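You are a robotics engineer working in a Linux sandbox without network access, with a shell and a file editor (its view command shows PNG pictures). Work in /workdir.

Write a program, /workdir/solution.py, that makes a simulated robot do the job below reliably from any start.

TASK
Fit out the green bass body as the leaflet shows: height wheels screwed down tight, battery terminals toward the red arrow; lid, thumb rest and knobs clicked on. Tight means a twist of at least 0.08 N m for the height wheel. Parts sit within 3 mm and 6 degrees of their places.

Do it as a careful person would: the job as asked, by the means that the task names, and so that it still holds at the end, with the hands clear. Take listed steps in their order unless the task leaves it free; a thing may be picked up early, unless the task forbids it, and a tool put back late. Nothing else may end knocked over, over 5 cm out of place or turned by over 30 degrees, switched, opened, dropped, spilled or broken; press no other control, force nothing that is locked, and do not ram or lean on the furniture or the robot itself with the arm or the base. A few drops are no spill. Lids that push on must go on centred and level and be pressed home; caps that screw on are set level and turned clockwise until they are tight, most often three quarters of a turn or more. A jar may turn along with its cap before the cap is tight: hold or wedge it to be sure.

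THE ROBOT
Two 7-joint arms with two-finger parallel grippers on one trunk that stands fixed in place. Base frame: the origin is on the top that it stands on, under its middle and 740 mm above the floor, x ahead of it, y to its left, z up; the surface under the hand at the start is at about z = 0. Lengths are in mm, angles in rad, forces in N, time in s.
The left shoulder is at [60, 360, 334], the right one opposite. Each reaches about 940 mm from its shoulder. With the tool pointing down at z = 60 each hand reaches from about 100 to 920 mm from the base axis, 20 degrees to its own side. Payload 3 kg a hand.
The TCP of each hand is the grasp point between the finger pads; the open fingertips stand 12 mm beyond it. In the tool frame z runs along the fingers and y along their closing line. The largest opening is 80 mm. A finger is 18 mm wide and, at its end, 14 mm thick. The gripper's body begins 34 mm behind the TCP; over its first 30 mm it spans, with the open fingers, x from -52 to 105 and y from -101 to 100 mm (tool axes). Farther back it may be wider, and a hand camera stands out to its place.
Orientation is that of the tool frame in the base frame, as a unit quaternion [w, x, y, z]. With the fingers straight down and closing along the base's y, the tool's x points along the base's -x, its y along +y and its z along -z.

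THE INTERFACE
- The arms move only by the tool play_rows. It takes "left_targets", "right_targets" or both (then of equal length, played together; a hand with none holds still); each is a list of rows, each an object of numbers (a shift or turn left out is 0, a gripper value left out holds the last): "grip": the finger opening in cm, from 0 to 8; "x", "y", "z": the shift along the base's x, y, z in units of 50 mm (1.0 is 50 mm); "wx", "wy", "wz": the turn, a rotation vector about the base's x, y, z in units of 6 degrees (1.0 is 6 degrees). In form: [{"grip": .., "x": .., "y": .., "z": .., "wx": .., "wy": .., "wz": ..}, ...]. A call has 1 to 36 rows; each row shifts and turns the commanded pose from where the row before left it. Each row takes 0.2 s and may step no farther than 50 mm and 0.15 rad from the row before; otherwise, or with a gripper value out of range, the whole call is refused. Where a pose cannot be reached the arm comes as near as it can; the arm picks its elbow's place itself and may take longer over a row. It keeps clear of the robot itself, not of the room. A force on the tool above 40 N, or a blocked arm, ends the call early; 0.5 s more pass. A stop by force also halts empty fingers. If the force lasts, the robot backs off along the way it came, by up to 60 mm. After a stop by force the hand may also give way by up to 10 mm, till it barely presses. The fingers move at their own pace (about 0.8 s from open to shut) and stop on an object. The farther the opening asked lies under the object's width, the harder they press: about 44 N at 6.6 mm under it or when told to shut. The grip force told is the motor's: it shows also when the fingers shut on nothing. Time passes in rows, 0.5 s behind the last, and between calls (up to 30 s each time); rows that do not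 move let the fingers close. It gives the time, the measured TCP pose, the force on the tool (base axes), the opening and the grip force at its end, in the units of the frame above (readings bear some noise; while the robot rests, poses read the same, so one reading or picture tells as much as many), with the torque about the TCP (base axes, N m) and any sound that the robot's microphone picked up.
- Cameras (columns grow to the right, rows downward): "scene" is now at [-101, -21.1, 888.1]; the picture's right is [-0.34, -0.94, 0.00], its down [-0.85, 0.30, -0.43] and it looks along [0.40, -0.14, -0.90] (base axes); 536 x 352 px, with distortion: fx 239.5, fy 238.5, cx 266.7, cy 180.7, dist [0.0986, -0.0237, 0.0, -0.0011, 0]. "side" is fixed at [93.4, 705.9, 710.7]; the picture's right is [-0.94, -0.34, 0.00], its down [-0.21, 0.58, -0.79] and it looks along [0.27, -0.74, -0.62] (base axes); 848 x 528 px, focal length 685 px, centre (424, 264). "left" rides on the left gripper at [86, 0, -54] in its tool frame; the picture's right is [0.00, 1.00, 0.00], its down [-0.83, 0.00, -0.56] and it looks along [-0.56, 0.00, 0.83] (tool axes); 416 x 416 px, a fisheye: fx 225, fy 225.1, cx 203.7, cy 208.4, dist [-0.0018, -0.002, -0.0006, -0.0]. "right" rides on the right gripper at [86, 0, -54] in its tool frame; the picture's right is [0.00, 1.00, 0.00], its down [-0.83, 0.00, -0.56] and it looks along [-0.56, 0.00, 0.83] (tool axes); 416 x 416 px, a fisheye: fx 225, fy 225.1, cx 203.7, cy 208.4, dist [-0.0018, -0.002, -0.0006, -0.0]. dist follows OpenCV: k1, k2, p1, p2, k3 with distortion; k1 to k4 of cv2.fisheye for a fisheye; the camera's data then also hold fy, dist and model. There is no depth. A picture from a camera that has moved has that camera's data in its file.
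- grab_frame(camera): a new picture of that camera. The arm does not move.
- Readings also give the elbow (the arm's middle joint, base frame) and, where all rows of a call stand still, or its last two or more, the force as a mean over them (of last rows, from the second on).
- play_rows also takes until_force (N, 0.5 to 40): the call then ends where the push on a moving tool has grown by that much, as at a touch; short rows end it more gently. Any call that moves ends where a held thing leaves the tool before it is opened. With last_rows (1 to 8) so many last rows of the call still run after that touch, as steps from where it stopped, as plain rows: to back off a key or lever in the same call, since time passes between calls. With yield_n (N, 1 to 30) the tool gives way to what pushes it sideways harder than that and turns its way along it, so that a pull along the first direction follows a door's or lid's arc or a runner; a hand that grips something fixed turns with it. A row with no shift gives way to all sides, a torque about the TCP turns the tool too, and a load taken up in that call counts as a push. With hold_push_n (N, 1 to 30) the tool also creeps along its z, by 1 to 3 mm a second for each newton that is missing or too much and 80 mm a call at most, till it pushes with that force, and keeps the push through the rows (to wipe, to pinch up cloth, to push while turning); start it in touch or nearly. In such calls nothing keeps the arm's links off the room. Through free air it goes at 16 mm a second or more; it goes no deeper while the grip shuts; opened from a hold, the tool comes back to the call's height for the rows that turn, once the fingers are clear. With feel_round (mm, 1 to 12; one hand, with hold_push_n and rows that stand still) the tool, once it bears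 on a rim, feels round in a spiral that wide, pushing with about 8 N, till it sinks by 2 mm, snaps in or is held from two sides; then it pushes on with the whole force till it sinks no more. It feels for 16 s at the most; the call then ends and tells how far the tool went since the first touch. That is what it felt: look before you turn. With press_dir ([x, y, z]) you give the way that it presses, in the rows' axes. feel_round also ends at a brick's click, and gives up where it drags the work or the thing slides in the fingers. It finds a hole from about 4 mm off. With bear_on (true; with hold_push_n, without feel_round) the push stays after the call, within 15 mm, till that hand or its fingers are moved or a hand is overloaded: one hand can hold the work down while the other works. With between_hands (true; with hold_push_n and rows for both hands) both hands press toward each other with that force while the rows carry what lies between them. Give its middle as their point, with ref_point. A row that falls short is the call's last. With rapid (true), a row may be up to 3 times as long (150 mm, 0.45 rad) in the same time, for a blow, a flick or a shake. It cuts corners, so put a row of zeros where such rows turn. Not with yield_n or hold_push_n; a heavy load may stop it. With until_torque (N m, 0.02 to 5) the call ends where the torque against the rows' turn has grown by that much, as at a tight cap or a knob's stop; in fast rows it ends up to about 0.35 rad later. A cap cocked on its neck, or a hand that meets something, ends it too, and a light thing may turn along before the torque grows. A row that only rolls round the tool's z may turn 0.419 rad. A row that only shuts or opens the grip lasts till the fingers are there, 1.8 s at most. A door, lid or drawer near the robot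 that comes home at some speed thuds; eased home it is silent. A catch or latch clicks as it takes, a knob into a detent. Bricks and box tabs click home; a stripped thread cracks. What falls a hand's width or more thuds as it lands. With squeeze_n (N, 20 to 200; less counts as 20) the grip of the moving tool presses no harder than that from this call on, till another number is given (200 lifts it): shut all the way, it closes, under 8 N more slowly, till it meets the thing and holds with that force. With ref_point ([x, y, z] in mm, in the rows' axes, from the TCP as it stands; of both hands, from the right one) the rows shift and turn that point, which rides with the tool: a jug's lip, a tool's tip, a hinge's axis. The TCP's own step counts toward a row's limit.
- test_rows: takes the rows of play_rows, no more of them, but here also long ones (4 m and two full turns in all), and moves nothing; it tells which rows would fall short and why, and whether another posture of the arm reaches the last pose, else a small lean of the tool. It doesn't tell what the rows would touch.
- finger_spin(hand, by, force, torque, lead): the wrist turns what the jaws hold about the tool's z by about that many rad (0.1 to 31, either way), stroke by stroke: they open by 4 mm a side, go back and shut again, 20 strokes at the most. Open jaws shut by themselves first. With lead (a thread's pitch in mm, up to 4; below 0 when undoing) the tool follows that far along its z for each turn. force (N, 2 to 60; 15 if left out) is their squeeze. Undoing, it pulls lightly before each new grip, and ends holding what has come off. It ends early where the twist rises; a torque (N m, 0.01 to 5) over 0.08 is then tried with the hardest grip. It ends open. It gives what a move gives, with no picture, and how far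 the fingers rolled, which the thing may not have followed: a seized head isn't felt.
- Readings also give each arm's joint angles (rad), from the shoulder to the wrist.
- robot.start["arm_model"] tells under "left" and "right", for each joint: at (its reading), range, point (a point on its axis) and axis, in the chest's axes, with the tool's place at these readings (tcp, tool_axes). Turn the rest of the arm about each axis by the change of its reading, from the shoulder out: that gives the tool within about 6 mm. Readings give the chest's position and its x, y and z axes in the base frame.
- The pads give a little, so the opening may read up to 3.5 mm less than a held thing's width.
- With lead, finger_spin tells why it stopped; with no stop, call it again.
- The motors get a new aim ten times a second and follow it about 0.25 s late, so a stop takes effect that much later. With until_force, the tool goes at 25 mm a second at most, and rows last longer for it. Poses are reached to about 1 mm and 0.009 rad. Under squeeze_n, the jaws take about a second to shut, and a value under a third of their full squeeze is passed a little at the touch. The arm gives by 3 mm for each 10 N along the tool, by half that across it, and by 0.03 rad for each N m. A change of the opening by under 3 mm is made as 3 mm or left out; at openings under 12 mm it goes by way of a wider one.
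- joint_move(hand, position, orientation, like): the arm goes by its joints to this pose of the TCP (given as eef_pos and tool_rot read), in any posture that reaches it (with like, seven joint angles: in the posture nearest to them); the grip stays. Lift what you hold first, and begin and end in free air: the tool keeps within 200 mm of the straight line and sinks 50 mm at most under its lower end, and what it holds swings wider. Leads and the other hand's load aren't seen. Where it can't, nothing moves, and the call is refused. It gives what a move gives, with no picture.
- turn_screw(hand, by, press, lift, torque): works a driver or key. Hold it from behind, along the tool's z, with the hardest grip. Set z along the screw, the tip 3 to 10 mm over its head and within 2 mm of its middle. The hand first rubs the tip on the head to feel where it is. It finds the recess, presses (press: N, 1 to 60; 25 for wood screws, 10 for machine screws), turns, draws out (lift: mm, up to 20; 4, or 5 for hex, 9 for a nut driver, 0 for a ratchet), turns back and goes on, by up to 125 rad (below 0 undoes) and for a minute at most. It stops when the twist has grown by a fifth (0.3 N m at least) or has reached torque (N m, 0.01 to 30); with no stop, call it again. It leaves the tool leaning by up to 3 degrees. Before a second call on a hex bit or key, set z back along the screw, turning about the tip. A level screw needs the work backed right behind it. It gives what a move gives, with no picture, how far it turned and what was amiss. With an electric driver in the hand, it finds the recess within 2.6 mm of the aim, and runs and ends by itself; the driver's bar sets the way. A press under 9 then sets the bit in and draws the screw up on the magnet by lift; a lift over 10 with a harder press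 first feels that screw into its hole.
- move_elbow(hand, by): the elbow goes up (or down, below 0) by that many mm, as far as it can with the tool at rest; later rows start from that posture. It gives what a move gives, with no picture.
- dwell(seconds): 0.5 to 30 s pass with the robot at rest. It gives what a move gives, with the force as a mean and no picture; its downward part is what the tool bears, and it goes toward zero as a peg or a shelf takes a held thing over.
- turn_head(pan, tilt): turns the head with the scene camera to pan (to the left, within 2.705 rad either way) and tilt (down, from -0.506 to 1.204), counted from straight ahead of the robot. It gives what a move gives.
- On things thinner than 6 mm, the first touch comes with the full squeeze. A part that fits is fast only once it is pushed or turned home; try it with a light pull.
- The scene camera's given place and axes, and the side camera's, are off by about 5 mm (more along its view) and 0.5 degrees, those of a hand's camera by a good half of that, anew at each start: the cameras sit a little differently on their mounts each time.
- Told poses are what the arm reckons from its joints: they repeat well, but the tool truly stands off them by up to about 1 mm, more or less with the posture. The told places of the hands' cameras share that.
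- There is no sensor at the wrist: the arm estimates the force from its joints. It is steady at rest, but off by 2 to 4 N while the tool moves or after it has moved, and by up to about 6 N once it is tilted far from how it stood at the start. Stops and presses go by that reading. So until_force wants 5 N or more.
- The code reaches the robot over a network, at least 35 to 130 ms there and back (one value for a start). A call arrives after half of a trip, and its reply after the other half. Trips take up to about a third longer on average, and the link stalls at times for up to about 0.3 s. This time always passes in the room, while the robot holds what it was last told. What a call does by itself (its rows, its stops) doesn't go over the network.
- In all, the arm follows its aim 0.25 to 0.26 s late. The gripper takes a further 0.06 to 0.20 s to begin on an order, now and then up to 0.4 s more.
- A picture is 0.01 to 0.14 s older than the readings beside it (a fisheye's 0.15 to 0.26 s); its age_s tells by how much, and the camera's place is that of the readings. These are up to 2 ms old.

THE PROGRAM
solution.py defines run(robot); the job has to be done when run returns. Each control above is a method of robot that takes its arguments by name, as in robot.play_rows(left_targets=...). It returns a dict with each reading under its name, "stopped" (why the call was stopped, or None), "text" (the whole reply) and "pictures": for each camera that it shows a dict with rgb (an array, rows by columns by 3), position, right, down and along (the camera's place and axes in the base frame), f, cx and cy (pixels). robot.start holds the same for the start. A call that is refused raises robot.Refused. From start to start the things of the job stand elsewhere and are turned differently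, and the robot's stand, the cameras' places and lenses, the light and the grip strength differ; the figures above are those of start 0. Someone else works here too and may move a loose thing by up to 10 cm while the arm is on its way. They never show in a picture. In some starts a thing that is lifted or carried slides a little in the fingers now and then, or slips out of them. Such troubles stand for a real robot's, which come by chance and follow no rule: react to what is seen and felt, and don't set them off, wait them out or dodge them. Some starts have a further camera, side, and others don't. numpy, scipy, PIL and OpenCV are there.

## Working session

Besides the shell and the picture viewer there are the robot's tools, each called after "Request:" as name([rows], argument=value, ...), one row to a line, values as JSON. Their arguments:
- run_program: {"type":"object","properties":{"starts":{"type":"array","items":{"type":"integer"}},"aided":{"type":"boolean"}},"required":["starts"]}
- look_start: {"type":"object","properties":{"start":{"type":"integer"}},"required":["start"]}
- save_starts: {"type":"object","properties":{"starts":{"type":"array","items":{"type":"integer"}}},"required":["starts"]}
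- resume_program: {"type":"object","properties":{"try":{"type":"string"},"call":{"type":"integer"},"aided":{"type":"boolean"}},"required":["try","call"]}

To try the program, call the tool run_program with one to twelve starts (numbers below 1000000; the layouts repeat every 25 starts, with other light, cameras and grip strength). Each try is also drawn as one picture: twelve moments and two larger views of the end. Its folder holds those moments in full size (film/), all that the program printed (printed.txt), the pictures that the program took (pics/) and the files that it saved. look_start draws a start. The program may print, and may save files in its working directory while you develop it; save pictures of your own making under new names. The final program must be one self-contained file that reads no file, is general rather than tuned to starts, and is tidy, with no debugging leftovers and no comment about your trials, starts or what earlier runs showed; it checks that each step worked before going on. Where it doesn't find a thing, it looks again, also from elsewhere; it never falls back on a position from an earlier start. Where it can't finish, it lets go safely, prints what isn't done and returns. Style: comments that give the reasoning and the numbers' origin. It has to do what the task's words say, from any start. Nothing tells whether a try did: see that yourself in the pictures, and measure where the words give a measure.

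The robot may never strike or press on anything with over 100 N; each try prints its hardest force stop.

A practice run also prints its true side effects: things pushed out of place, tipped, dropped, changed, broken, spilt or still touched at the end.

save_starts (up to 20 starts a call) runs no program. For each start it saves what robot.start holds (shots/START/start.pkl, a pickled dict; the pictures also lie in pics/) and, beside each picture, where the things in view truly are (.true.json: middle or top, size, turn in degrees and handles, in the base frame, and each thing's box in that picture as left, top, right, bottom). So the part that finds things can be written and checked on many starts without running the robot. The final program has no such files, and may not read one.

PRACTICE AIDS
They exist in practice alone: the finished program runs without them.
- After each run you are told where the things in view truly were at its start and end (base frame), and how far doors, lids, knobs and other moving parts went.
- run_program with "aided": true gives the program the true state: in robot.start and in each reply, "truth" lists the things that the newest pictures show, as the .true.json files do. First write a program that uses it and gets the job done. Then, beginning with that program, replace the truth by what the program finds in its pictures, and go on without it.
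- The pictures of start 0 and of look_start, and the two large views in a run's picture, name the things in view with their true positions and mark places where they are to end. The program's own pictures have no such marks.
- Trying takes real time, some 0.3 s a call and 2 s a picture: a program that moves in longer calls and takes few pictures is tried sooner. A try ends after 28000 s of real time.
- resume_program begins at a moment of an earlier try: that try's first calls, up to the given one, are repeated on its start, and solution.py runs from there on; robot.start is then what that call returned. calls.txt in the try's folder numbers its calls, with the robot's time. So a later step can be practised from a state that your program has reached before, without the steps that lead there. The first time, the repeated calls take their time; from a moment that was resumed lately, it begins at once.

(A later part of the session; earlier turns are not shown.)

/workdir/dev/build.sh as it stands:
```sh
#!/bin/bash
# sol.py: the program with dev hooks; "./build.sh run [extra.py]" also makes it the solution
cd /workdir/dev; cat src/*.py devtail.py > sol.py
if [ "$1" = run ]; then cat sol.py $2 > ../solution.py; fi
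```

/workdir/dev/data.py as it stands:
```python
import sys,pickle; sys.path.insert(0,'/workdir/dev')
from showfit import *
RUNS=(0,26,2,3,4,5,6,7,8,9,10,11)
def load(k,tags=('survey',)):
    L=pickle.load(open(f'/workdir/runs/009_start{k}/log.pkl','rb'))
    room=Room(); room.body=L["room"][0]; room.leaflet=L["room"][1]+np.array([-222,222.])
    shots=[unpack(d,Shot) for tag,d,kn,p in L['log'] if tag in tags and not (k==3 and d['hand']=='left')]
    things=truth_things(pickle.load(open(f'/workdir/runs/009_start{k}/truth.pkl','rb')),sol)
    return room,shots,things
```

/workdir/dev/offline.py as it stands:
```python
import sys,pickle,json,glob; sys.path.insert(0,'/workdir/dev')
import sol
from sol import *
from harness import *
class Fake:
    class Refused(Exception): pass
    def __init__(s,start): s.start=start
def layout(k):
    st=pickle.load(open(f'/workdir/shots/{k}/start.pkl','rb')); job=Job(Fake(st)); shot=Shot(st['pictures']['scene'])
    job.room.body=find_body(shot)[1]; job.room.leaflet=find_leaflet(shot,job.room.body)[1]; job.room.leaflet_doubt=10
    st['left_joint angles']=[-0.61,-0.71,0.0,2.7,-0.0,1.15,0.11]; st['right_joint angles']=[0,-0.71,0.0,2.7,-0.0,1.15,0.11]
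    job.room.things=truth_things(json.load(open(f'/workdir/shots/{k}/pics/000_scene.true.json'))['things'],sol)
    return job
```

```bash
cd /workdir; ls; wc dev/src/*.py; cat build.sh; cat /tmp/p2.py; cat /tmp/p.py
```

```text
dev
pics
runs
shots
solution.py
start0
   10    35   279 dev/src/00_head.py
  268  1494 10595 dev/src/10_base.py
  121  1087  6868 dev/src/15_parts.py
  115   830  6101 dev/src/20_room.py
  169  1320  9130 dev/src/30_fit.py
  155  1166  8287 dev/src/35_find.py
  299  1863 15632 dev/src/40_move.py
  207  1524 11203 dev/src/45_holds.py
  154   852  7568 dev/src/50_survey.py
  408  2306 20097 dev/src/60_job.py
 1906 12477 95760 total
import sys; sys.path.insert(0,'/tmp')
from p import *
import functools; print=functools.partial(sol._print,flush=True)
for k in map(int,sys.argv[1:]):
    room,arms,pl=world(k); t0=time.time()
    job=Job.__new__(Job); job.room,job.arms,job.planner=room,arms,pl; job.survey=Survey(arms,room); job.survey.body={h:room.body for h in HANDS}
    for seat in SEATS:
        for n in range(8):
            t1=time.time()
            plan=job.next_plan(seat); t=plan.thing
            if plan.hold.plain:
                t.pose,t.seat=room.body@seat.pose,seat.pose; break
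            print(k,t.kind.name,t.place[:2].round(),d(plan),'q5',plan.joints[4].round(1),'frees' if plan.frees else '',end=' ')
            if plan.drag is not None: t.pose=shifted(t.pose,plan.drag); print(); continue
            h=plan.hand; T=shifted(plan.way[-1],45*UP); q=postures(h,T); q=q[np.abs(q-plan.joints).max(1).argmin()]
            x,y,z,w=Rotation.from_matrix(T[:3,:3]).as_quat(); arms.state={**arms.state,h+'_joint angles':q,h+'_eef_pos':T[:3,3],h+'_tool_rot':[w,x,y,z],h+'_gripper_width':plan.hold.span}
            t.in_hand=inverse(plan.hold.way[-1]); arms.load[h]=t
            st=[s for s in SEATS if s.kind is t.kind][sum(o.kind is t.kind and o.seat is not None for o in room.things)]
            pose,j=pl.free_spot(h,t,job.seat_cost(st),plan.frees)
            try: r=len(arms.route(h,j,[]))
            except NoWay as e: r='NOWAY'
            print('->',pose[:2,3].round(),'q5',j[4].round(1),'route',r,f'{time.time()-t1:.0f}s')
            t.pose,t.in_hand,arms.load[h]=pose,None,None; arms.state[h+'_joint angles']=PARKED[h]
        else: print('STUCK')
    print(k,'total',round(time.time()-t0))
import sys; sys.path.insert(0,'/workdir/dev')
from data import *
from offline import Fake
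def world(k):
    room=load(k)[0]; T,room.leaflet=pickle.load(open(f'/tmp/s{k}.pkl','rb')); room.things=[Thing(KIND[n],lying(*p[:2,3],0,yaw_of(room.body if KIND[n].round else p))) for n,p in T]
    st={'left_joint angles':PARKED['left'],'right_joint angles':PARKED['right'],'left_gripper_width':80,'right_gripper_width':80,'stopped':None,**{h+'_eef_pos':np.array([400,0,300.]) for h in HANDS},**{h+'_tool_rot':[0,0,1,0] for h in HANDS}}
    arms=Arms(Fake(st),room); return room,arms,Planner(arms,room)
def d(plan): 
    T=plan.way[-1]; return f"{plan.hand} cost {plan.cost:.1f} yaw {yaw_of(T):.0f} lean {np.degrees(np.arcsin(-T[2,0])):.0f} x {plan.hold.way[-1][0,3]:.0f} open {plan.hold.opening-plan.hold.span:.0f} {'' if plan.drag is None else plan.drag}"
if __name__=='__main__':
  for k in map(int,sys.argv[1:]):
    room,arms,pl=world(k); t0=time.time(); costs=[]
    for kind in KINDS:
        for t in [t for t in room.things if t.kind is kind]:
            plan=pl.choose(t,plain_holds(kind))
            if plan and plan.cost<3.5: costs.append(round(float(plan.cost),1))
            else:
                aw=pl.choose(t,awkward_holds(kind)); dr=None if aw and aw.cost<4 else pl.choose_drag(t)
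                print(k,kind.name,t.place[:2].round(),carry(inverse(room.body),t.place)[:2].round(),round(yaw_of(t.pose)),'| plain',plan and d(plan),'| awk',aw and d(aw),'| drag',dr and d(dr))
            room.things.remove(t)
    print(k,'max easy',max(costs),round(time.time()-t0))cat: build.sh: No such file or directory
```

```bash
cd /workdir; cat dev/src/00_head.py dev/src/10_base.py dev/src/15_parts.py
```

```text
from copy import copy
from functools import cached_property
from itertools import islice, product

import cv2
import numpy as np
from scipy import fft
from scipy.sparse.csgraph import dijkstra
from scipy.spatial.distance import cdist
from scipy.spatial.transform import Rotation

HANDS = ("left", "right")
OTHER = {"left": "right", "right": "left"}
UP = np.array([0.0, 0.0, 1.0])


class Trouble(Exception):
    """A step did not work out; the text says which and how."""


class NoWay(Trouble):
    """An arm can't get to a pose; nothing has been touched."""


# ---------------------------------------------------------------- frames

def dot(a, b):
    return (a * b).sum(-1)


def length(a):
    return np.sqrt(dot(a, a))


def unit(a):
    return a / np.maximum(length(a), 1e-9)[..., None]


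def wrap(degrees, period=360.0):
    return (degrees + period / 2) % period - period / 2


def frame(place=(0, 0, 0), axes=None):
    F = np.eye(4)
    F[:3, 3] = place
    if axes is not None:
        F[:3, :3] = axes
    return F


def inverse(F):
    return frame(-F[:3, :3].T @ F[:3, 3], F[:3, :3].T)


def carry(F, points):
    """Points of the frame F, in the frame that F is given in."""
    return np.asarray(points, float) @ F[:3, :3].T + F[:3, 3]


def turn(axis, degrees):
    return Rotation.from_euler(axis, degrees, degrees=True).as_matrix()


def lying(x, y, z, yaw=0.0):
    """The frame of a thing that lies level."""
    return frame((x, y, z), turn("z", yaw))


def yaw_of(F):
    """The heading of a level thing, or of a tool that points down."""
    return np.degrees(np.arctan2(-F[0, 1], F[1, 1]))


def tool_at(place, yaw, lean=0.0, roll=0.0):
    """A tool pose. The fingers point down and the camera looks toward yaw. lean swings the
    fingertips that way, about the closing line, which lowers the camera; roll tips that line."""
    return frame(place, turn("z", yaw) @ turn("y", -lean) @ turn("x", roll) @ np.diag([-1.0, 1, -1]))


def shifted(F, by):
    return frame(F[:3, 3] + by, F[:3, :3])


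def corner_gap(a, b):
    """The distance from the solid behind two faces that meet squarely, given the distances from these."""
    return np.hypot(np.maximum(a, 0), np.maximum(b, 0)) + np.minimum(np.maximum(a, b), 0)


def box_gap(points, low, high):
    over = np.maximum(np.asarray(low, float) - points, points - np.asarray(high, float))
    return length(np.maximum(over, 0)) + np.minimum(over.max(-1), 0)


def carry_all(frames, points):
    return np.einsum("nij,mj->nmi", frames[:, :3, :3], points) + frames[:, None, :3, 3]


def nudged(F, step):
    """F after a shift (mm) and a turn (rad) in its own axes."""
    return F @ frame(step[:3], Rotation.from_rotvec(step[3:]).as_matrix())


# ---------------------------------------------------------------- cameras

# A hand's camera in its tool frame (columns: right, down, along), as the robot's data give it.
MOUNT = frame((86.2, 0, -54.1), np.array([[0, -0.8266, -0.5628], [1, 0, 0], [0, -0.5628, 0.8266]]))
FREE_VIEW = np.array([0, -np.sin(0.3), np.cos(0.3)])  # the middle of what the fingers leave free of its picture


class Shot:
    """A picture with its lens and with the pose that the robot tells for the camera."""

    def __init__(self, picture, hand=None, opening=80.0):
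        self.hand, self.opening, self.screens = hand, opening, []
        self.rgb = np.asarray(picture["rgb"], np.float32)
        self.focal = np.array([picture["f"], picture.get("fy", picture["f"])])
        self.centre = np.array([picture["cx"], picture["cy"]])
        self.dist = np.r_[picture.get("dist", []), np.zeros(5)]
        self.fisheye = picture.get("model") == "fisheye"
        u, _, vt = np.linalg.svd(np.array([picture[k] for k in ("right", "down", "along")], float).T)
        self.pose = frame(picture["position"], u @ vt)
        self.tool = self.pose @ inverse(MOUNT)

    def pixels(self, seen):
        """Where points given in the camera's axes show in the picture."""
        x, y, z = np.moveaxis(seen, -1, 0)
        k = self.dist
        if self.fisheye:
            r = np.hypot(x, y) + 1e-9
            t = np.arctan2(r, z)
            s = t * t
            gain = t * (1 + s * (k[0] + s * (k[1] + s * (k[2] + s * k[3])))) / r
            a, b = x * gain, y * gain
        else:
            a, b = x / np.maximum(z, 1), y / np.maximum(z, 1)
            s = np.minimum(a * a + b * b, 3)
            gain = 1 + s * (k[0] + s * (k[1] + s * k[4]))
            a, b = (a * gain + 2 * k[2] * a * b + k[3] * (s + 2 * a * a),
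                    b * gain + 2 * k[3] * a * b + k[2] * (s + 2 * b * b))
        return np.stack([a, b], -1) * self.focal + self.centre

    def project(self, points):
        return self.pixels(carry(inverse(self.pose), points))

    def colours(self, points):
        return sample(self.rgb, self.project(points))

    @property
    def eye(self):
        return self.pose[:3, 3]

    @property
    def aim(self):
        """The point of the table in the middle of what the fingers leave free."""
        ray = self.pose[:3, :3] @ FREE_VIEW
        return self.eye - ray * self.eye[2] / ray[2]

    def unscreened(self):
        """The same picture, with the held part counted as something to be seen."""
        shot = copy(self)
        shot.screens = []
        shot.clear = clear_pixels(shot)
        return shot

    @cached_property
    def clear(self):
        return clear_pixels(self)

    @cached_property
    def smooth(self):
        return cv2.GaussianBlur(np.log(self.rgb + 15), (0, 0), 0.7)


def sample(image, uv, method=cv2.INTER_LINEAR):
    grid = uv.astype(np.float32).reshape(-1, uv.shape[-2], 2)
    values = cv2.remap(image, grid, None, method)
    return values.reshape(uv.shape[:-1] + image.shape[2:])


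def plane(xs, ys, z):
    """A level grid of points: rows go by x, columns by y."""
    X, Y = np.meshgrid(xs, ys, indexing="ij")
    return np.stack([X, Y, np.full(X.shape, float(z))], -1)


def in_view(seen):
    """Whether points in a hand camera's axes lie in its picture, short of the fingers."""
    r = np.hypot(seen[..., 0], seen[..., 1]) + 1e-9
    angle = np.arctan2(r, seen[..., 2])
    across, along = seen[..., 0] / r * angle, seen[..., 1] / r * angle
    # The frame ends 0.9 rad off the axis, the lens at 1.05, and the fingertips stand 0.24 rad below
    # the axis; each is taken with a margin for the mount's play.
    return (angle < 1.0) & (np.abs(across) < 0.87) & (along > -0.89) & (along < 0.2)


# ---------------------------------------------------------------- the arms' kinematics

# Link lengths and joint ranges as robot.start["arm_model"] gives them. The left arm counts its
# four rolling joints the other way round.
SHOULDER = {"left": np.array([60.0, 360, 334]), "right": np.array([60.0, -360, 334])}
MIRROR = {"left": np.array([-1.0, 1, -1, 1, -1, 1, -1]), "right": np.ones(7)}
JOINT_MIN = np.array([-2.862, -1.728, -2.862, 0.105, -2.862, -0.576, -3.648])
JOINT_MAX = np.array([2.862, 1.728, 2.862, 3.037, 2.862, 3.124, 2.077])
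UPPER_ARM, FOREARM, ELBOW_SET, WRIST_SET, WRIST_TO_TCP = 316.0, 384.0, 82.5, 88.0, 207.0


def spin(v, axis, angle):
    c, s = np.cos(angle)[..., None], np.sin(angle)[..., None]
    return v * c + np.cross(axis, v) * s + axis * dot(axis, v)[..., None] * (1 - c)


def angle_about(a, b, axis):
    return np.arctan2(dot(np.cross(a, b), axis), dot(a, b))


def arm_shape(hand, joints):
    """For rows of joint angles: the tool frames, and the centres of the spheres of ARM_RADII."""
    q = (np.atleast_2d(joints) * MIRROR[hand]).T
    axis2 = np.stack([-np.sin(q[0]), np.cos(q[0]), 0 * q[0]], -1)
    upper = spin(UP + 0 * axis2, axis2, q[1])
    axis4 = spin(axis2, upper, q[2])
    fore = spin(upper, axis4, q[3])
    axis6 = spin(axis4, fore, q[4])
    z = spin(fore, axis6, q[5])
    out = np.cross(z, axis6)
    x = spin(-out, z, q[6])
    shoulder = SHOULDER[hand]
    elbow = shoulder + UPPER_ARM * upper + ELBOW_SET * np.cross(axis4, upper)
    wrist = elbow - ELBOW_SET * np.cross(axis4, fore) + FOREARM * fore
    flange = wrist + WRIST_SET * out
    tools = np.tile(np.eye(4), (len(z), 1, 1))
    tools[:, :3] = np.stack([x, np.cross(z, x), z, flange + WRIST_TO_TCP * z], -1)
    spheres = [shoulder + 70 * axis2, shoulder - 70 * axis2,
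               shoulder + 100 * upper, shoulder + 180 * upper, shoulder + 260 * upper,
               elbow + 55 * axis4, elbow - 55 * axis4, wrist - 320 * fore, wrist - 250 * fore,
               wrist - 180 * fore + 30 * axis6, wrist - 120 * fore + 70 * axis6,
               wrist - 60 * fore + 78 * axis6, wrist + 78 * axis6, wrist + 25 * axis6,
               wrist, flange - 45 * z, flange]
    return tools, np.stack(spheres, 1)


# Spheres that cover the links from the shoulder to the wrist, sized from pictures of the arms.
ARM_RADII = np.array([60, 60, 58, 58, 58, 58, 58, 56, 56, 50, 40, 42, 52, 52, 48, 47, 47.0])
LOWER_ARM = slice(9, None)


def postures(hand, tool, count=120):
    """All joint angles that give this tool pose, for `count` readings of the last joint."""
    x, z = tool[:3, 0], tool[:3, 2]
    q7 = np.linspace(-np.pi, np.pi, count, endpoint=False)
    out = spin(np.tile(-x, (count, 1)), z, -q7)
    axis6 = np.cross(out, z)
    reach = tool[:3, 3] - WRIST_TO_TCP * z - WRIST_SET * out - SHOULDER[hand]
    span, reach = length(reach), unit(reach)
    a, b = np.hypot(UPPER_ARM, ELBOW_SET), np.hypot(FOREARM, ELBOW_SET)
    kink_a, kink_b = np.arctan(ELBOW_SET / UPPER_ARM), np.arctan(ELBOW_SET / FOREARM)
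    found = []
    with np.errstate(invalid="ignore", divide="ignore"):
        # The triangle of shoulder, elbow and wrist gives the elbow's bend and the angle between
        # the forearm and the line of reach. The forearm also stands square to the sixth axis.
        q4 = np.pi - np.arccos((a * a + b * b - span ** 2) / (2 * a * b)) + kink_a + kink_b
        cone = np.arccos((b * b + span ** 2 - a * a) / (2 * b * span)) + kink_b
        side = np.cross(axis6, reach)
        swing = np.arccos(np.cos(cone) / length(side))
        side = unit(side)
        for way in (1, -1):
            fore = spin(np.cross(side, axis6), axis6, way * swing)
            axis4 = unit(np.cross(reach, fore))
            upper = spin(fore, axis4, -q4)
            for over in (1, -1):
                q1 = np.arctan2(over * upper[:, 1], over * upper[:, 0])
                axis2 = np.stack([-np.sin(q1), np.cos(q1), 0 * q1], -1)
                found.append(np.stack([q1, over * np.arccos(np.clip(upper[:, 2], -1, 1)),
                                       angle_about(axis2, axis4, upper), q4, angle_about(axis4, axis6, fore),
                                       angle_about(fore, z, axis6), q7], -1))
        q = np.concatenate(found) * MIRROR[hand]
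        q[:, 6] -= 2 * np.pi * (q[:, 6] > JOINT_MAX[6])
        return q[((q > JOINT_MIN + 0.04) & (q < JOINT_MAX - 0.04)).all(1)]


# ---------------------------------------------------------------- the parts and their seats

def rim(x, y, z, a, b, r, step=2.0):
    """Samples round a level a by b rectangle with corner radius r: point, tangent, outward normal."""
    half, samples = np.array([a / 2 - r, b / 2 - r, 0]), []
    for quarter, corner in enumerate(((1, 1, 0), (-1, 1, 0), (-1, -1, 0), (1, -1, 0))):
        count = int(round(2.4 * r / step))
        for part in (np.arange(count) + 0.5) / max(count, 1):
            normal = turn("z", 90 * (quarter + part))[:, 0]
            samples.append((half * corner + r * normal, np.cross(UP, normal), normal))
        normal, side = turn("z", 90 * (quarter + 1))[:, 0], 2 * half[quarter % 2]
        count = int(round(side / step))
        for part in (np.arange(count) + 0.5) / max(count, 1) - 0.5:
            tangent = np.cross(UP, normal)
            samples.append((normal * [a / 2, b / 2, 0] + part * side * tangent, tangent, normal))
    samples = np.array(samples)
    samples[:, 0] += (x, y, z)
    return samples


def solid(a, b, r, levels, x=0.0, y=0.0):
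    """The corners of a convex solid: a rounded rectangle, drawn in by `inset` at each height."""
    steps = np.radians(np.linspace(0, 90, 7 if r > 2.5 else 3))
    corners = []
    for z, inset in levels:
        radius = max(r - inset, 0.05)
        for sx, sy in ((1, 1), (-1, 1), (-1, -1), (1, -1)):
            corners += [(x + sx * (a / 2 - inset - radius + radius * np.cos(t)),
                         y + sy * (b / 2 - inset - radius + radius * np.sin(t)), z) for t in steps]
    return np.array(corners)


class Kind:
    """A sort of part. Its frame lies under its middle, with y along the line that the jaws close on.

    `levels` shape its solid and `marks` are the rims on its top. `colour` is the log ratio of its
    top to the wood round it (brightness, red to green, blue to green) and `spread` how far that
    varies with the light. `grip` is the TCP's height over its underside, chosen so that the
    fingertips stay clear of the table and, at its seat, of what lies beside it."""

    def __init__(self, name, count, size, radius, levels, marks, colour, spread, grip):
        self.name, self.count, self.size, self.radius = name, count, np.array(size, float), radius
        self.colour, self.spread, self.grip = np.array(colour), np.array(spread), grip
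        self.height = self.size[2]
        self.round = 2 * radius >= size[0]
        self.corners = solid(size[0], size[1], radius, levels)
        self.marks = np.concatenate([np.zeros((0, 3, 3))] + [rim(*mark) for mark in marks])
        self.shoulder = max(z for z, inset in levels if inset == 0)
        self.top = np.concatenate([rim(0, 0, self.shoulder, size[0], size[1], radius), self.marks])


# Sizes and colours were measured with the hand cameras.
POCKETS = (-28.5, -9.5, 9.5, 28.5)
PAD = Kind("pad", 2, (82, 32, 11), 1.5, ((0, 0), (10.5, 0), (11, 0.5)), (),
           (0.45, -0.11, 0), (0.1, 0.03, 0.05), 18)
PICKUP = Kind("pickup", 2, (88.2, 37.7, 20), 4.5, ((0, 0), (19, 0), (19.5, 0.5)),
              [(x, y, 20, 7.5, 7.5, 3.75) for x in POCKETS for y in (-8, 8)],
              (-0.95, -0.11, 0.24), (0.45, 0.05, 0.09), 22)
WHEEL = Kind("height wheel", 2, (22.4, 22.4, 8), 11.2, ((0, 0), (7.5, 0), (8, 0.5)), [(0, 0, 8, 6.5, 6.5, 3.25)],
             (0.38, -0.13, 0.23), (0.28, 0.045, 0.07), 13.5)
BRIDGE = Kind("bridge", 1, (112, 26, 11), 6.5, ((0, 0), (10.5, 0), (11, 0.5)),
              [(x, 0, 11, 6.6, 6.6, 3.3) for x in (-46, 46)] + [(x, 0, 11, 13.8, 16.8, 0.5) for x in POCKETS],
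              (0.22, -0.11, 0.2), (0.3, 0.05, 0.08), 15)
SADDLE = Kind("saddle", 4, (13, 15.7, 15), 0.5, ((0, 0), (14.5, 0), (15, 0.5)), [(0, 0, 15, 1.9, 15, 0.1)],
              (0.2, 0, -0.27), (0.32, 0.09, 0.17), 20.5)
THUMB_REST = Kind("thumb rest", 1, (64, 14.7, 15), 3.5, ((0, 0), (12, 0), (14, 1), (15, 3)), (),
                  (-0.83, 0.26, 0.07), (0.27, 0.11, 0.09), 15)
TAILPIECE = Kind("tailpiece", 1, (98, 19, 14), 9.4, ((0, 0), (12.8, 0), (14, 1.2)),
                 [(x, 0, 14, 8.5, 8.5, 4.25) for x in (-39, 39)], (0.2, 0.04, -0.42), (0.32, 0.08, 0.17), 14.5)
BATTERY = Kind("battery", 1, (45, 25.3, 17), 2, ((0, 0), (16, 0), (17, 1)), (),
               (-0.12, -0.34, -0.02), (0.2, 0.12, 0.11), 23.5)
LID = Kind("lid", 1, (66, 38, 14), 0.5, ((0, 0), (3, 0)), (), (-1.25, -0.13, 0.3), (0.35, 0.04, 0.07), 17)
KNOB = (2, (19.4, 19.4, 18), 9.7, ((0, 0), (15, 0), (17, 3), (18, 7)), [(0, 0, 15, 19.4, 19.4, 9.7)])
BLACK_KNOB = Kind("black knob", *KNOB, (-1.6, -0.06, 0.21), (0.33, 0.06, 0.1), 15.5)
CHROME_KNOB = Kind("chrome knob", *KNOB, (0.2, -0.07, 0.1), (0.17, 0.035, 0.05), 15.5)
KINDS = (PAD, PICKUP, WHEEL, BRIDGE, SADDLE, THUMB_REST, TAILPIECE, BATTERY, LID, BLACK_KNOB, CHROME_KNOB)


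class Thing:
    """One part and where it is. While it is held, `in_hand` is its frame in the tool's; once it is
    fitted, `seat` is its frame in the body's."""

    def __init__(self, kind, pose):
        self.kind, self.pose, self.in_hand, self.seat = kind, pose, None, None

    @property
    def place(self):
        return self.pose[:3, 3]

    def gap(self, points):
        a, b, height = self.kind.size
        p, r = carry(inverse(self.pose), points), self.kind.radius
        beside = corner_gap(np.abs(p[..., 0]) - a / 2 + r, np.abs(p[..., 1]) - b / 2 + r) - r
        return corner_gap(beside, p[..., 2] - height)

    def footprint(self):
        a, b, _ = self.kind.size
        return carry(self.pose, np.vstack([rim(0, 0, 2, a, b, self.kind.radius, 4)[:, 0], (0, 0, 2)]))

    def spheres(self):
        a, b, _ = self.kind.size
        floor = [(x, y, 3) for x in np.linspace(3 - a / 2, a / 2 - 3, int(a / 12) + 2) for y in (3 - b / 2, b / 2 - 3)]
        return np.c_[carry(self.in_hand, floor), np.full(len(floor), 3.0)]


# The bass body, measured with the hand cameras. Its frame has the origin on the table under the
# middle between the pickup cavities, x toward the leaflet and y toward the tail.
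# Cavities: x, y and size. Pins: x, y, diameter and height.
BODY_TOP = 45.0
BODY_OUTLINE = ((-153, 95), (-146, 140), (-123, 180), (-85, 207), (-30, 214), (30, 214), (85, 207), (123, 180),
                (146, 140), (153, 95), (143, 45), (117, -10), (116, -45), (134, -110), (133, -180), (110, -228),
                (80, -228), (30, -186), (-95, -188), (-120, -175), (-128, -130), (-114, -45), (-117, -10), (-143, 45))
CAVITIES = ((0, 51, 90.0, 39.1), (0, -51, 90.0, 39.1), (104.1, 104, 28.2, 56.5))
NECK_POCKET = (0, -146.1, 60.6, 70.3)
POSTS = ((46, 121.1, 6, 22), (-46, 121.1, 6, 22))
STUDS = ((39, 177.3, 7.5, 15), (-39, 177.3, 7.5, 15))
THUMB_PINS = ((78, 19, 4.3, 8), (78, -21, 4.3, 8))
SHAFTS = ((-98.2, 157.1, 5.8, 12.7), (-120.1, 113.9, 5.8, 12.7), (-116.2, 67.1, 5.8, 12.7), (-95.1, 24, 5.8, 12.7))
PINS = POSTS + STUDS + THUMB_PINS + SHAFTS
```

```bash
cd /workdir; ls -la . dev; cat dev/build.sh 2>/dev/null; cat dev/src/20_room.py dev/src/40_move.py
```

```text
.:
total 132
drwxr-xr-x  8 agent agent  4096 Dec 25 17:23 .
drwxr-xr-x 22 root  root   4096 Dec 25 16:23 ..
drwx------  3 agent agent  4096 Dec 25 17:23 .config
drwxr-xr-x  4 agent agent  4096 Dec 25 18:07 dev
drwxr-xr-x  2 agent agent  4096 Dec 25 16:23 pics
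drwxr-xr-x 27 agent agent  4096 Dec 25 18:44 runs
drwxr-xr-x 14 agent agent  4096 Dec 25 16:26 shots
-rw-r--r--  1 agent agent 98658 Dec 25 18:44 solution.py
drwxr-xr-x  3 agent agent  4096 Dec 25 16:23 start0

dev:
total 192
drwxr-xr-x 4 agent agent   4096 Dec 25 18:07 .
drwxr-xr-x 8 agent agent   4096 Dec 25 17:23 ..
drwxr-xr-x 2 agent agent   4096 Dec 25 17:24 __pycache__
-rw-r--r-- 1 agent agent   2816 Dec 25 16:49 bodyfit.npy
-rw-r--r-- 1 agent agent   5223 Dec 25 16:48 bodyfit.py
-rwxr-xr-x 1 agent agent    214 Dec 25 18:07 build.sh
-rw-r--r-- 1 agent agent    524 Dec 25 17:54 data.py
-rw-r--r-- 1 agent agent   4655 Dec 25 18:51 devtail.py
-rw-r--r-- 1 agent agent   1785 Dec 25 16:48 edge.py
-rw-r--r-- 1 agent agent   2437 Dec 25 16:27 geo.py
-rw-r--r-- 1 agent agent   2568 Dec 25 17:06 harness.py
-rw-r--r-- 1 agent agent   3162 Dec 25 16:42 kin.py
-rw-r--r-- 1 agent agent   2563 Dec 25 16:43 mot.py
-rw-r--r-- 1 agent agent    704 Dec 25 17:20 offline.py
-rw-r--r-- 1 agent agent   9508 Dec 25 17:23 phys.py
-rw-r--r-- 1 agent agent   1032 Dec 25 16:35 rough.py
-rw-r--r-- 1 agent agent   1125 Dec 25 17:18 showfit.py
-rw-r--r-- 1 agent agent    475 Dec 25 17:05 showsurvey.py
-rw-r--r-- 1 agent agent 100415 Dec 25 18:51 sol.py
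drwxr-xr-x 2 agent agent   4096 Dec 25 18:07 src
#!/bin/bash
# sol.py: the program with dev hooks; "./build.sh run [extra.py]" also makes it the solution
cd /workdir/dev; cat src/*.py devtail.py > sol.py
if [ "$1" = run ]; then cat sol.py $2 > ../solution.py; fi


# ---------------------------------------------------------------- the room

# The body is fixed to the bench, so the walls and the leaflet are measured in its frame too.
BACK_WALL, RIGHT_WALL, LEFT_EDGE, FRONT_EDGE = 375.0, -628.0, 625.0, -440.0
MAT = (163.0, 241.0)
LEAFLET_FOOT, LEAFLET_TOP, LEAFLET_HALF = np.array([175.0, 0, 0]), np.array([322.0, 0, 267]), 208.0
TIP = 12.0  # the fingertips stand this far beyond the TCP

# Spheres (x, y, z, radius in the tool frame) over the gripper's body, its plug, camera and wrist.
PALM = np.array([(x, y, z, 11) for x in (-10, 10) for y in np.linspace(-91, 91, 11) for z in (-45, -90)]
                + [(x, y, -67, 11) for x in (-10, 10) for y in (-91, 91)]
                + [(-49, y, z, 5) for y in (-14, 0, 14) for z in (-49, -64, -78)]
                + [(93, 0, -66, 21), (62, 0, -80, 9), (0, 0, -135, 46), (0, 0, -170, 46)]
                + [(0, y, -130, 24) for y in (-78, -50, 50, 78)])


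def hand_spheres(opening):
    """The palm and the fingers, which are 18 mm wide, 14 mm thick at the end and thicker from 16 mm up."""
    section = ((3, 9), (11, 9), (3, -3), (11, -3), (17, -13), (23, -24))
    return np.vstack([PALM, [(x, side * (opening / 2 + y), z, 3)
                             for side in (1, -1) for x in (-6, 0, 6) for y, z in section]])


HAND_OPEN = hand_spheres(80)


def rod_gap(points, start, end, radius):
    start, span = np.asarray(start, float), np.subtract(end, start)
    along = np.clip(dot(points - start, span) / dot(span, span), 0, 1)
    return length(points - start - along[..., None] * span) - radius


def outline_distances(reach=600):
    """A map of the distance from the body's outline, a cell to the millimetre; below 0 inside."""
    inside = np.zeros((2 * reach + 1,) * 2, np.uint8)
    cv2.fillPoly(inside, [np.array(BODY_OUTLINE, np.int32)[:, ::-1] + reach], 1)
    return cv2.distanceTransform(1 - inside, cv2.DIST_L2, 0) - cv2.distanceTransform(inside, cv2.DIST_L2, 0)


BESIDE_BODY = outline_distances()


def beside_body(points):
    """The level distance from the body's outline, for points in the body's frame."""
    reach = len(BESIDE_BODY) // 2
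    cells = np.clip(np.round(points[..., :2]).astype(int), -reach, reach) + reach
    return BESIDE_BODY[cells[..., 0], cells[..., 1]]


class Room:
    """What the arms have to keep clear of. Each `gap` is a distance, and below 0 inside."""

    def __init__(self):
        self.body = None
        self.leaflet = np.array([-1, 1]) * (LEAFLET_HALF + 60)  # its two sides; till it is seen, all it may take up
        self.things = []

    def furniture_gap(self, points):
        """The distance from the walls, the leaflet, the bass body and the next bench's clutter."""
        p = carry(inverse(self.body), points)
        x, y, z = np.moveaxis(p, -1, 0)
        slope = unit(LEAFLET_TOP - LEAFLET_FOOT)
        face = np.maximum(z * slope[0] - (x - LEAFLET_FOOT[0]) * slope[2], z - LEAFLET_TOP[2])
        leaflet = corner_gap(face, np.maximum(self.leaflet[0] - y, y - self.leaflet[1]))
        return np.minimum.reduce([BACK_WALL - x, y - RIGHT_WALL, leaflet, corner_gap(beside_body(p), z - BODY_TOP),
                                  box_gap(p, (-900, 740, -50), (900, 2000, 160))])

    def fittings_gap(self, points):
        """The distance from all the space that the body's pins and fitted parts may take up."""
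        return box_gap(carry(inverse(self.body), points), (-133, -73, 0), (124, 190, BODY_TOP + 29))

    @staticmethod
    def stand_gap(points):
        """The distance from the robot's fixed parts: the camera post and the arms' bases with their plates."""
        p = np.array(points, float)
        p[..., 1] = np.abs(p[..., 1])
        return np.minimum.reduce([corner_gap(length(p[..., :2]) - 53, p[..., 2] - 45), rod_gap(p, (0, 0, 0), (0, 0, 60), 42),
                                  box_gap(p, (-130, -25, 82), (73, 25, 113)),
                                  rod_gap(p, (-8, 0, 110), (-100, 0, 888), 28),
                                  rod_gap(p, (60, 360, -50), (60, 360, 90), 82),
                                  rod_gap(p, (60, 360, 90), (60, 360, 334), 58),
                                  box_gap(p, (-95, 265, -50), (80, 455, 22)),
                                  box_gap(p, (-90, 285, -50), (50, 435, 100))])

    def things_gap(self, points, but=()):
        """The distance from the parts and from the body's pins."""
        flat = points.reshape(-1, 3)
        low, high = flat.min(0) - 100, flat.max(0) + 100
        gaps = [np.full(points.shape[:-1], 100.0)]
        gaps += [thing.gap(points) for thing in self.things if thing not in but and thing.in_hand is None
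                 and box_gap(thing.place, low, high) < 0]
        for x, y, diameter, height in PINS:
            foot = carry(self.body, (x, y, BODY_TOP))
            if box_gap(foot, low, high) < 0:
                gaps.append(rod_gap(points, foot, foot + height * UP, diameter / 2))
        return np.minimum.reduce(gaps)

    def sight(self, eye, points, spheres):
        """Whether neither furniture nor the robot's stand nor these spheres hide points from the eye."""
        rays = eye - points
        stations = points[..., None, :] + np.linspace(0.02, 0.8, 16)[:, None] * rays[..., None, :]
        free = np.minimum(self.furniture_gap(stations), self.stand_gap(stations)).min(-1) > 0
        for centre, radius in zip(*spheres):
            along = np.clip(dot(centre - points, rays) / dot(rays, rays), 0, 1)
            free &= length(points + along[..., None] * rays - centre) > radius + 8
        return free

    def open_table(self, points):
        """Whether points lie over bare table: off the mat, the leaflet, the robot and the edges."""
        x, y, _ = np.moveaxis(carry(inverse(self.body), points), -1, 0)
        return ((x < BACK_WALL - 6) & (x > FRONT_EDGE) & (y > RIGHT_WALL + 6) & (y < LEFT_EDGE - 8)
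                & ((np.abs(x) > MAT[0]) | (np.abs(y) > MAT[1])) & (self.stand_gap(points * [1, 1, 0]) > 6)
                & ((x < MAT[0]) | (y < self.leaflet[0]) | (y > self.leaflet[1])))


# ---------------------------------------------------------------- moving

TRAVEL = 34.0  # nothing on a travelling hand goes lower: the tallest loose part is 20 mm high
SELF_GAP = 4.0  # the spheres over the links are generous, so little more is asked between them
SWAY = 0.1  # rad; joint_move won't tip a loaded hand by much more
COARSE_HAND = np.array([(0, y, z, 22) for y in (-78, 0, 78) for z in (-58, -130)] + [(93, 0, -66, 21)], float)


def upright_posture(hand, bearing, radius, height):
    """The posture with the elbow straight up that holds the tool at this place round the arm's base."""
    place = SHOULDER[hand] * [1, 1, 0] + turn("z", bearing) @ [radius, 0, height]
    choice = postures(hand, tool_at(place, bearing))
    return choice[(np.abs(choice[:, 2]) + np.abs(choice[:, 4])).argmin()]


# An idle arm waits high up over its own side. The right one has a wall beside it, so it points ahead.
PARKED = {"left": upright_posture("left", 35, 330, 340), "right": upright_posture("right", 0, 330, 340)}


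def sway(hand, way):
    """How far the tool tips, on a way through these postures, beyond what its ends make it."""
    along = arm_shape(hand, way)[0][:, :3, 2]
    return length(along - unit(np.linspace(along[0], along[-1], len(way)))).max()


def arm_spheres(hand, joints):
    """Centres and radii of spheres over a whole arm and its hand."""
    tools, centres = arm_shape(hand, joints)
    shell = np.array([(0, y, -70, 48) for y in (-65, 0, 65)]
                     + [(93, 0, -66, 25), (0, 0, -140, 60), (0, 35, -10, 32), (0, -35, -10, 32)], float)
    return np.vstack([centres[0], carry(tools[0], shell[:, :3])]), np.r_[ARM_RADII, shell[:, 3]]


class Arms:
    """Moves the arms clear of the room, in postures of its own choosing."""

    def __init__(self, robot, room):
        self.robot, self.room, self.state = robot, room, robot.start
        self.mount = {hand: MOUNT for hand in HANDS}
        self.bias = {hand: np.zeros(3) for hand in HANDS}
        self.load = {hand: None for hand in HANDS}
        self.held_at = {}
        # Each move lands some 0.3 mm off its aim, by chance. Rows are therefore counted from the
        # last aim: counted from the reading, they would carry that error on into the next move.
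        self.aim = {hand: self.tool(hand) for hand in HANDS}

    def joints(self, hand):
        return np.array(self.state[hand + "_joint angles"])

    def opening(self, hand):
        return self.state[hand + "_gripper_width"]

    def force(self, hand):
        return np.array(self.state.get(hand + "_mean force", self.state[hand + "_wrist_force"]))

    def tool(self, hand):
        """The tool's pose, in the same reckoning as the hand's camera."""
        w, x, y, z = self.state[hand + "_tool_rot"]
        return frame(self.state[hand + "_eef_pos"] + self.bias[hand], Rotation.from_quat([x, y, z, w]).as_matrix())

    def call(self, name, **arguments):
        try:
            self.state = getattr(self.robot, name)(**arguments)
        except self.robot.Refused as why:
            raise NoWay(f"{name} was refused: {why}") from why
        return self.state

    def look(self, camera):
        # A fisheye's picture is up to 0.26 s old, and the arm sways for a moment after a move.
        self.call("dwell", seconds=0.6)
        picture = self.robot.grab_frame(camera=camera)["pictures"][camera]
        if camera not in HANDS:
            return Shot(picture)
        shot = Shot(picture, camera, self.opening(camera))
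        shot.pose = shot.tool @ self.mount[camera]
        shot.links = self.links(camera, self.joints(camera))
        if self.load[camera] is not None:
            shot.screens = [carry(shot.tool @ self.load[camera].in_hand, self.load[camera].kind.corners)]
        drift = (shot.tool - self.tool(camera))[:3, 3]
        self.bias[camera], self.aim[camera] = self.bias[camera] + drift, shifted(self.aim[camera], drift)
        return shot

    # -- clearance

    def outline(self, hand, opening=None):
        """Spheres over a hand and what it holds, in the tool frame."""
        spheres = hand_spheres(self.opening(hand) if opening is None else opening)
        load = self.load[hand]
        return spheres if load is None else np.vstack([spheres, load.spheres()])

    def gaps(self, hand, joints, outline, other=None):
        """For rows of joint angles: the least distances from the room and from the robot itself."""
        tools, links = arm_shape(hand, joints)
        shell = carry_all(tools, outline[:, :3])
        points, radii = np.concatenate([links[:, 2:], shell], 1), np.r_[ARM_RADII[2:], outline[:, 3]]
        room = (self.room.furniture_gap(points) - radii).min(1)
        low, low_radii = points[:, 3:], radii[3:]
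        own = (self.room.stand_gap(low) - low_radii).min(1)
        low, low_radii = points[:, LOWER_ARM.start - 2:], radii[LOWER_ARM.start - 2:]
        for k in range(3):
            own = np.minimum(own, (length(low - links[:, k, None]) - low_radii - ARM_RADII[k]).min(1))
        centres, sizes = arm_spheres(OTHER[hand], self.joints(OTHER[hand]) if other is None else other)
        apart = (cdist(points.reshape(-1, 3), centres) - sizes).min(1).reshape(len(points), -1)
        own = np.minimum(own, (apart - radii).min(1))
        return room, own, shell

    def strain(self, hand, joints):
        """How poor postures are: elbow swung aside, joints near their ends, links near things."""
        room, own, _ = self.gaps(hand, joints, COARSE_HAND, PARKED[OTHER[hand]])
        slack = np.minimum(joints - JOINT_MIN, JOINT_MAX - joints)
        cost = (joints[:, 2] ** 2 + 0.12 * joints[:, 4] ** 2 + 60 * (np.maximum(0.16 - slack, 0) ** 2).sum(1)
                + (np.maximum(30 - room, 0) / 15) ** 2 + (np.maximum(35 - own, 0) / 15) ** 2)
        return np.where((room > 1) & (own > SELF_GAP), cost, np.inf)

    def posture(self, hand, tools, near=None, wrist=None):
        """The cost and the angles of the best posture at tools[0] that leads on through the rest.

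        Close to its base an arm has to turn its wrist over, and with a load it can't turn it back;
        `wrist` keeps the fifth joint near that angle."""
        cost, later = None, None
        for tool in reversed(tools):
            joints = postures(hand, tool)
            joints = joints[(np.abs(joints[:, 2]) < 1.9) & (wrist is None or np.abs(joints[:, 4] - wrist) < 1.2)]
            if not len(joints):
                return np.inf, None
            own = self.strain(hand, joints) / len(tools)
            if later is not None:
                apart = np.abs(joints[:, None] - later[None]).max(-1)
                own = own + np.where(apart < 0.9, cost + apart ** 2, np.inf).min(1)
            cost, later = own, joints
        if near is not None:
            cost = cost + 0.35 * np.abs(later - near).max(1)
        return cost.min(), later[cost.argmin()]

    def way_is_clear(self, hand, start, end):
        """Whether the straight way between two postures keeps its distance from everything."""
        count = int(np.abs(end - start).max() / 0.04) + 3
        way = np.linspace(start, end, count)
        if self.load[hand] is not None and sway(hand, way) > SWAY:
            return False
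        outline = self.outline(hand)
        room, own, shell = self.gaps(hand, way, outline)
        low = np.minimum(shell[..., 2] - TRAVEL + 8, self.room.fittings_gap(shell))
        low = (low - outline[:, 3]).min(1)
        # Next to an end that is itself close to something, no more is asked than that end has.
        moved = np.abs(way - start).max(1), np.abs(way - end).max(1)
        for gap, wanted in ((room, 20), (own, 22), (low, 8)):
            need = np.minimum(wanted, np.minimum(gap[0] - 2 + 15 * moved[0], gap[-1] - 2 + 15 * moved[1]))
            if (gap < need).any():
                return False
        return True

    def waypoints(self, hand, start, end):
        """Postures to pass through: above both ends, and on an arc round the arm's base."""
        found = []
        for joints in (start, end):
            tool = arm_shape(hand, joints)[0][0]
            out = tool[:3, 3] - SHOULDER[hand]
            out[2] = 0
            home = unit(out) * (420 - length(out))
            for by in (60 * UP, 150 * UP, 60 * UP + 0.3 * home, 90 * UP + 0.7 * home, -70 * tool[:3, 2]):
                choice = postures(hand, shifted(tool, by))
                if len(choice):
                    found.append(choice[np.abs(choice - joints).max(1).argmin()])
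        bearings = []
        for joints in (start, end):
            out = arm_shape(hand, joints)[0][0, :3, 3] - SHOULDER[hand]
            bearings.append(np.arctan2(out[1], out[0]))
        for bearing in (bearings[0], np.mean(bearings), bearings[1]):
            for radius, height in ((340, 130), (460, 130), (400, 220), (360, 360)):
                upright = upright_posture(hand, np.degrees(bearing), radius, height)
                for last in (start[6], (start[6] + end[6]) / 2, end[6]):
                    found.append(np.r_[upright[:6], last])
        found = np.array(found)
        room, own, _ = self.gaps(hand, found, self.outline(hand))
        return found[(room > 10) & (own > 20)]

    def route(self, hand, end, refused):
        """The quickest clear chain of postures to `end`. Ways are checked only once they are wanted."""
        start = self.joints(hand)
        if not refused and self.way_is_clear(hand, start, end):
            return [end]
        nodes = np.vstack([start, end, self.waypoints(hand, start, end)])
        apart = np.abs(nodes[:, None] - nodes[None])
        # A joint_move takes 0.8 s and 1.3 s more for each rad of the joint that goes farthest.
        seconds = 0.8 + 1.3 * apart.max(-1) + 0.3 * apart[..., :6].sum(-1)
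        for here, there in refused:
            seconds[np.ix_(*(np.abs(nodes - joints).max(1) < 0.1 for joints in (here, there)))] = 0
        checked = set()
        for _ in range(400):
            _, before = dijkstra(seconds, indices=0, return_predecessors=True)
            if before[1] < 0:
                break
            chain = [1]
            while chain[0]:
                chain.insert(0, before[chain[0]])
            for a, b in zip(chain, chain[1:]):
                if (a, b) not in checked and not self.way_is_clear(hand, nodes[a], nodes[b]):
                    seconds[a, b] = seconds[b, a] = 0
                    break
                checked.add((a, b))
            else:
                return list(nodes[chain[1:]])
        raise NoWay(f"no clear way for the {hand} arm")

    # -- moves

    def travel(self, hand, tool, joints):
        """Goes to a tool pose through free air, and arrives in the given posture."""
        refused = []
        chain = self.route(hand, joints, refused)
        while chain:
            like = chain.pop(0)
            goal = arm_shape(hand, like)[0][0] if chain else tool
            x, y, z, w = Rotation.from_matrix(goal[:3, :3]).as_quat().tolist()
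            try:
                reply = self.call("joint_move", hand=hand, position=(goal[:3, 3] - self.bias[hand]).tolist(),
                                  orientation=[w, x, y, z], like=like.tolist())
            except NoWay:
                refused.append((self.joints(hand), like))
                if len(refused) > 5:
                    raise
                chain = self.route(hand, joints, refused)
                continue
            self.aim[hand] = self.tool(hand) if reply["stopped"] else goal
            self.check(hand, reply)

    def check(self, hand, reply, touch_expected=False):
        """Raises the trouble, if any, that a move's reply tells of."""
        if self.load[hand] is not None and not self.holds(hand):
            raise Trouble(f"the {self.load[hand].kind.name} slipped out of the {hand} hand")
        if reply["stopped"] and not touch_expected:
            raise Trouble(f"the {hand} arm was stopped: {reply['stopped']}")

    def holds(self, hand):
        """Whether the jaws are still as far apart as when they took their load."""
        return abs(self.opening(hand) - self.held_at[hand]) < 2.5 and "left the" not in (self.state["stopped"] or "")

    def reach(self, hand, tools):
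        """Travels to tools[0], in a posture that leads on through the others."""
        cost, joints = self.posture(hand, tools, self.joints(hand))
        if not np.isfinite(cost):
            raise NoWay(f"the {hand} arm has no posture for that place")
        self.travel(hand, tools[0], joints)

    def park(self, hand):
        """Takes an arm out of the other's way and out of the head's view."""
        if np.abs(self.joints(hand) - PARKED[hand])[:6].max() > 0.1:
            joints = np.r_[PARKED[hand][:6], np.clip(self.joints(hand)[6], -2.6, 1.0)]
            self.travel(hand, arm_shape(hand, joints)[0][0], joints)

    def rows(self, hand, goals, step, grip=None):
        """Rows for straight moves through these poses, none longer than `step` mm or 0.12 rad."""
        rows, jaws = [], {} if grip is None else {"grip": float(np.clip(grip, 0, 80)) / 10}
        for start, goal in zip([self.aim[hand], *goals], goals):
            shift = goal[:3, 3] - start[:3, 3]
            twist = Rotation.from_matrix(goal[:3, :3] @ start[:3, :3].T).as_rotvec()
            count = int(max(1, np.ceil(length(shift) / step), np.ceil(length(twist) / 0.12)))
            # The robot rounds each row to 0.1 mm. Rounding the stations instead keeps that from adding up.
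            for part in np.diff(np.round(np.outer(np.arange(count + 1) / count, shift), 1), axis=0):
                values = np.r_[part / 50, twist / np.radians(6) / count].tolist()
                rows.append(dict(zip(("x", "y", "z", "wx", "wy", "wz"), values), **jaws))
        return rows

    def slide(self, hand, *goals, step=30.0, grip=None, pressing=False, **options):
        """Moves straight through these poses. Where it is `pressing`, the tool may stay behind its aim."""
        start, rows = self.aim[hand], self.rows(hand, goals, step, grip)
        for first in range(0, len(rows), 36):
            reply = self.call("play_rows", **{hand + "_targets": rows[first:first + 36]}, **options)
            if reply["stopped"]:
                break
        short = (self.tool(hand) - goals[-1])[:3, 3]
        if "row's line" in (reply["stopped"] or ""):
            way = unit((goals[-1] - start)[:3, 3])
            self.aim[hand] = shifted(goals[-1], way * dot(short, way))
        elif reply["stopped"] or length(short) > 4 and not (pressing or options):
            note("RESYNC", short)
            self.aim[hand] = self.tool(hand)
        else:
            self.aim[hand] = goals[-1]
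        self.check(hand, reply, touch_expected=bool(options))

    def shift(self, hand, by, step=15.0, **options):
        self.slide(hand, shifted(self.aim[hand], by), step=step, **options)

    def grip(self, hand, opening, **options):
        self.call("play_rows", **{hand + "_targets": [{"grip": float(np.clip(opening, 0, 80)) / 10}]}, **options)

    def can_follow(self, hand, tools):
        """Whether the robot itself expects to get through these poses, one after the other."""
        rows = self.rows(hand, tools, 20)[:36]
        return "would fall short" not in self.robot.test_rows(**{hand + "_targets": rows})["text"]

    def links(self, hand, joints):
        """Spheres over all of the robot that may come into this hand's picture."""
        centres, radii = arm_spheres(OTHER[hand], self.joints(OTHER[hand]))
        return np.vstack([centres, arm_shape(hand, joints)[1][0, :-3]]), np.r_[radii, ARM_RADII[:-3]]
```

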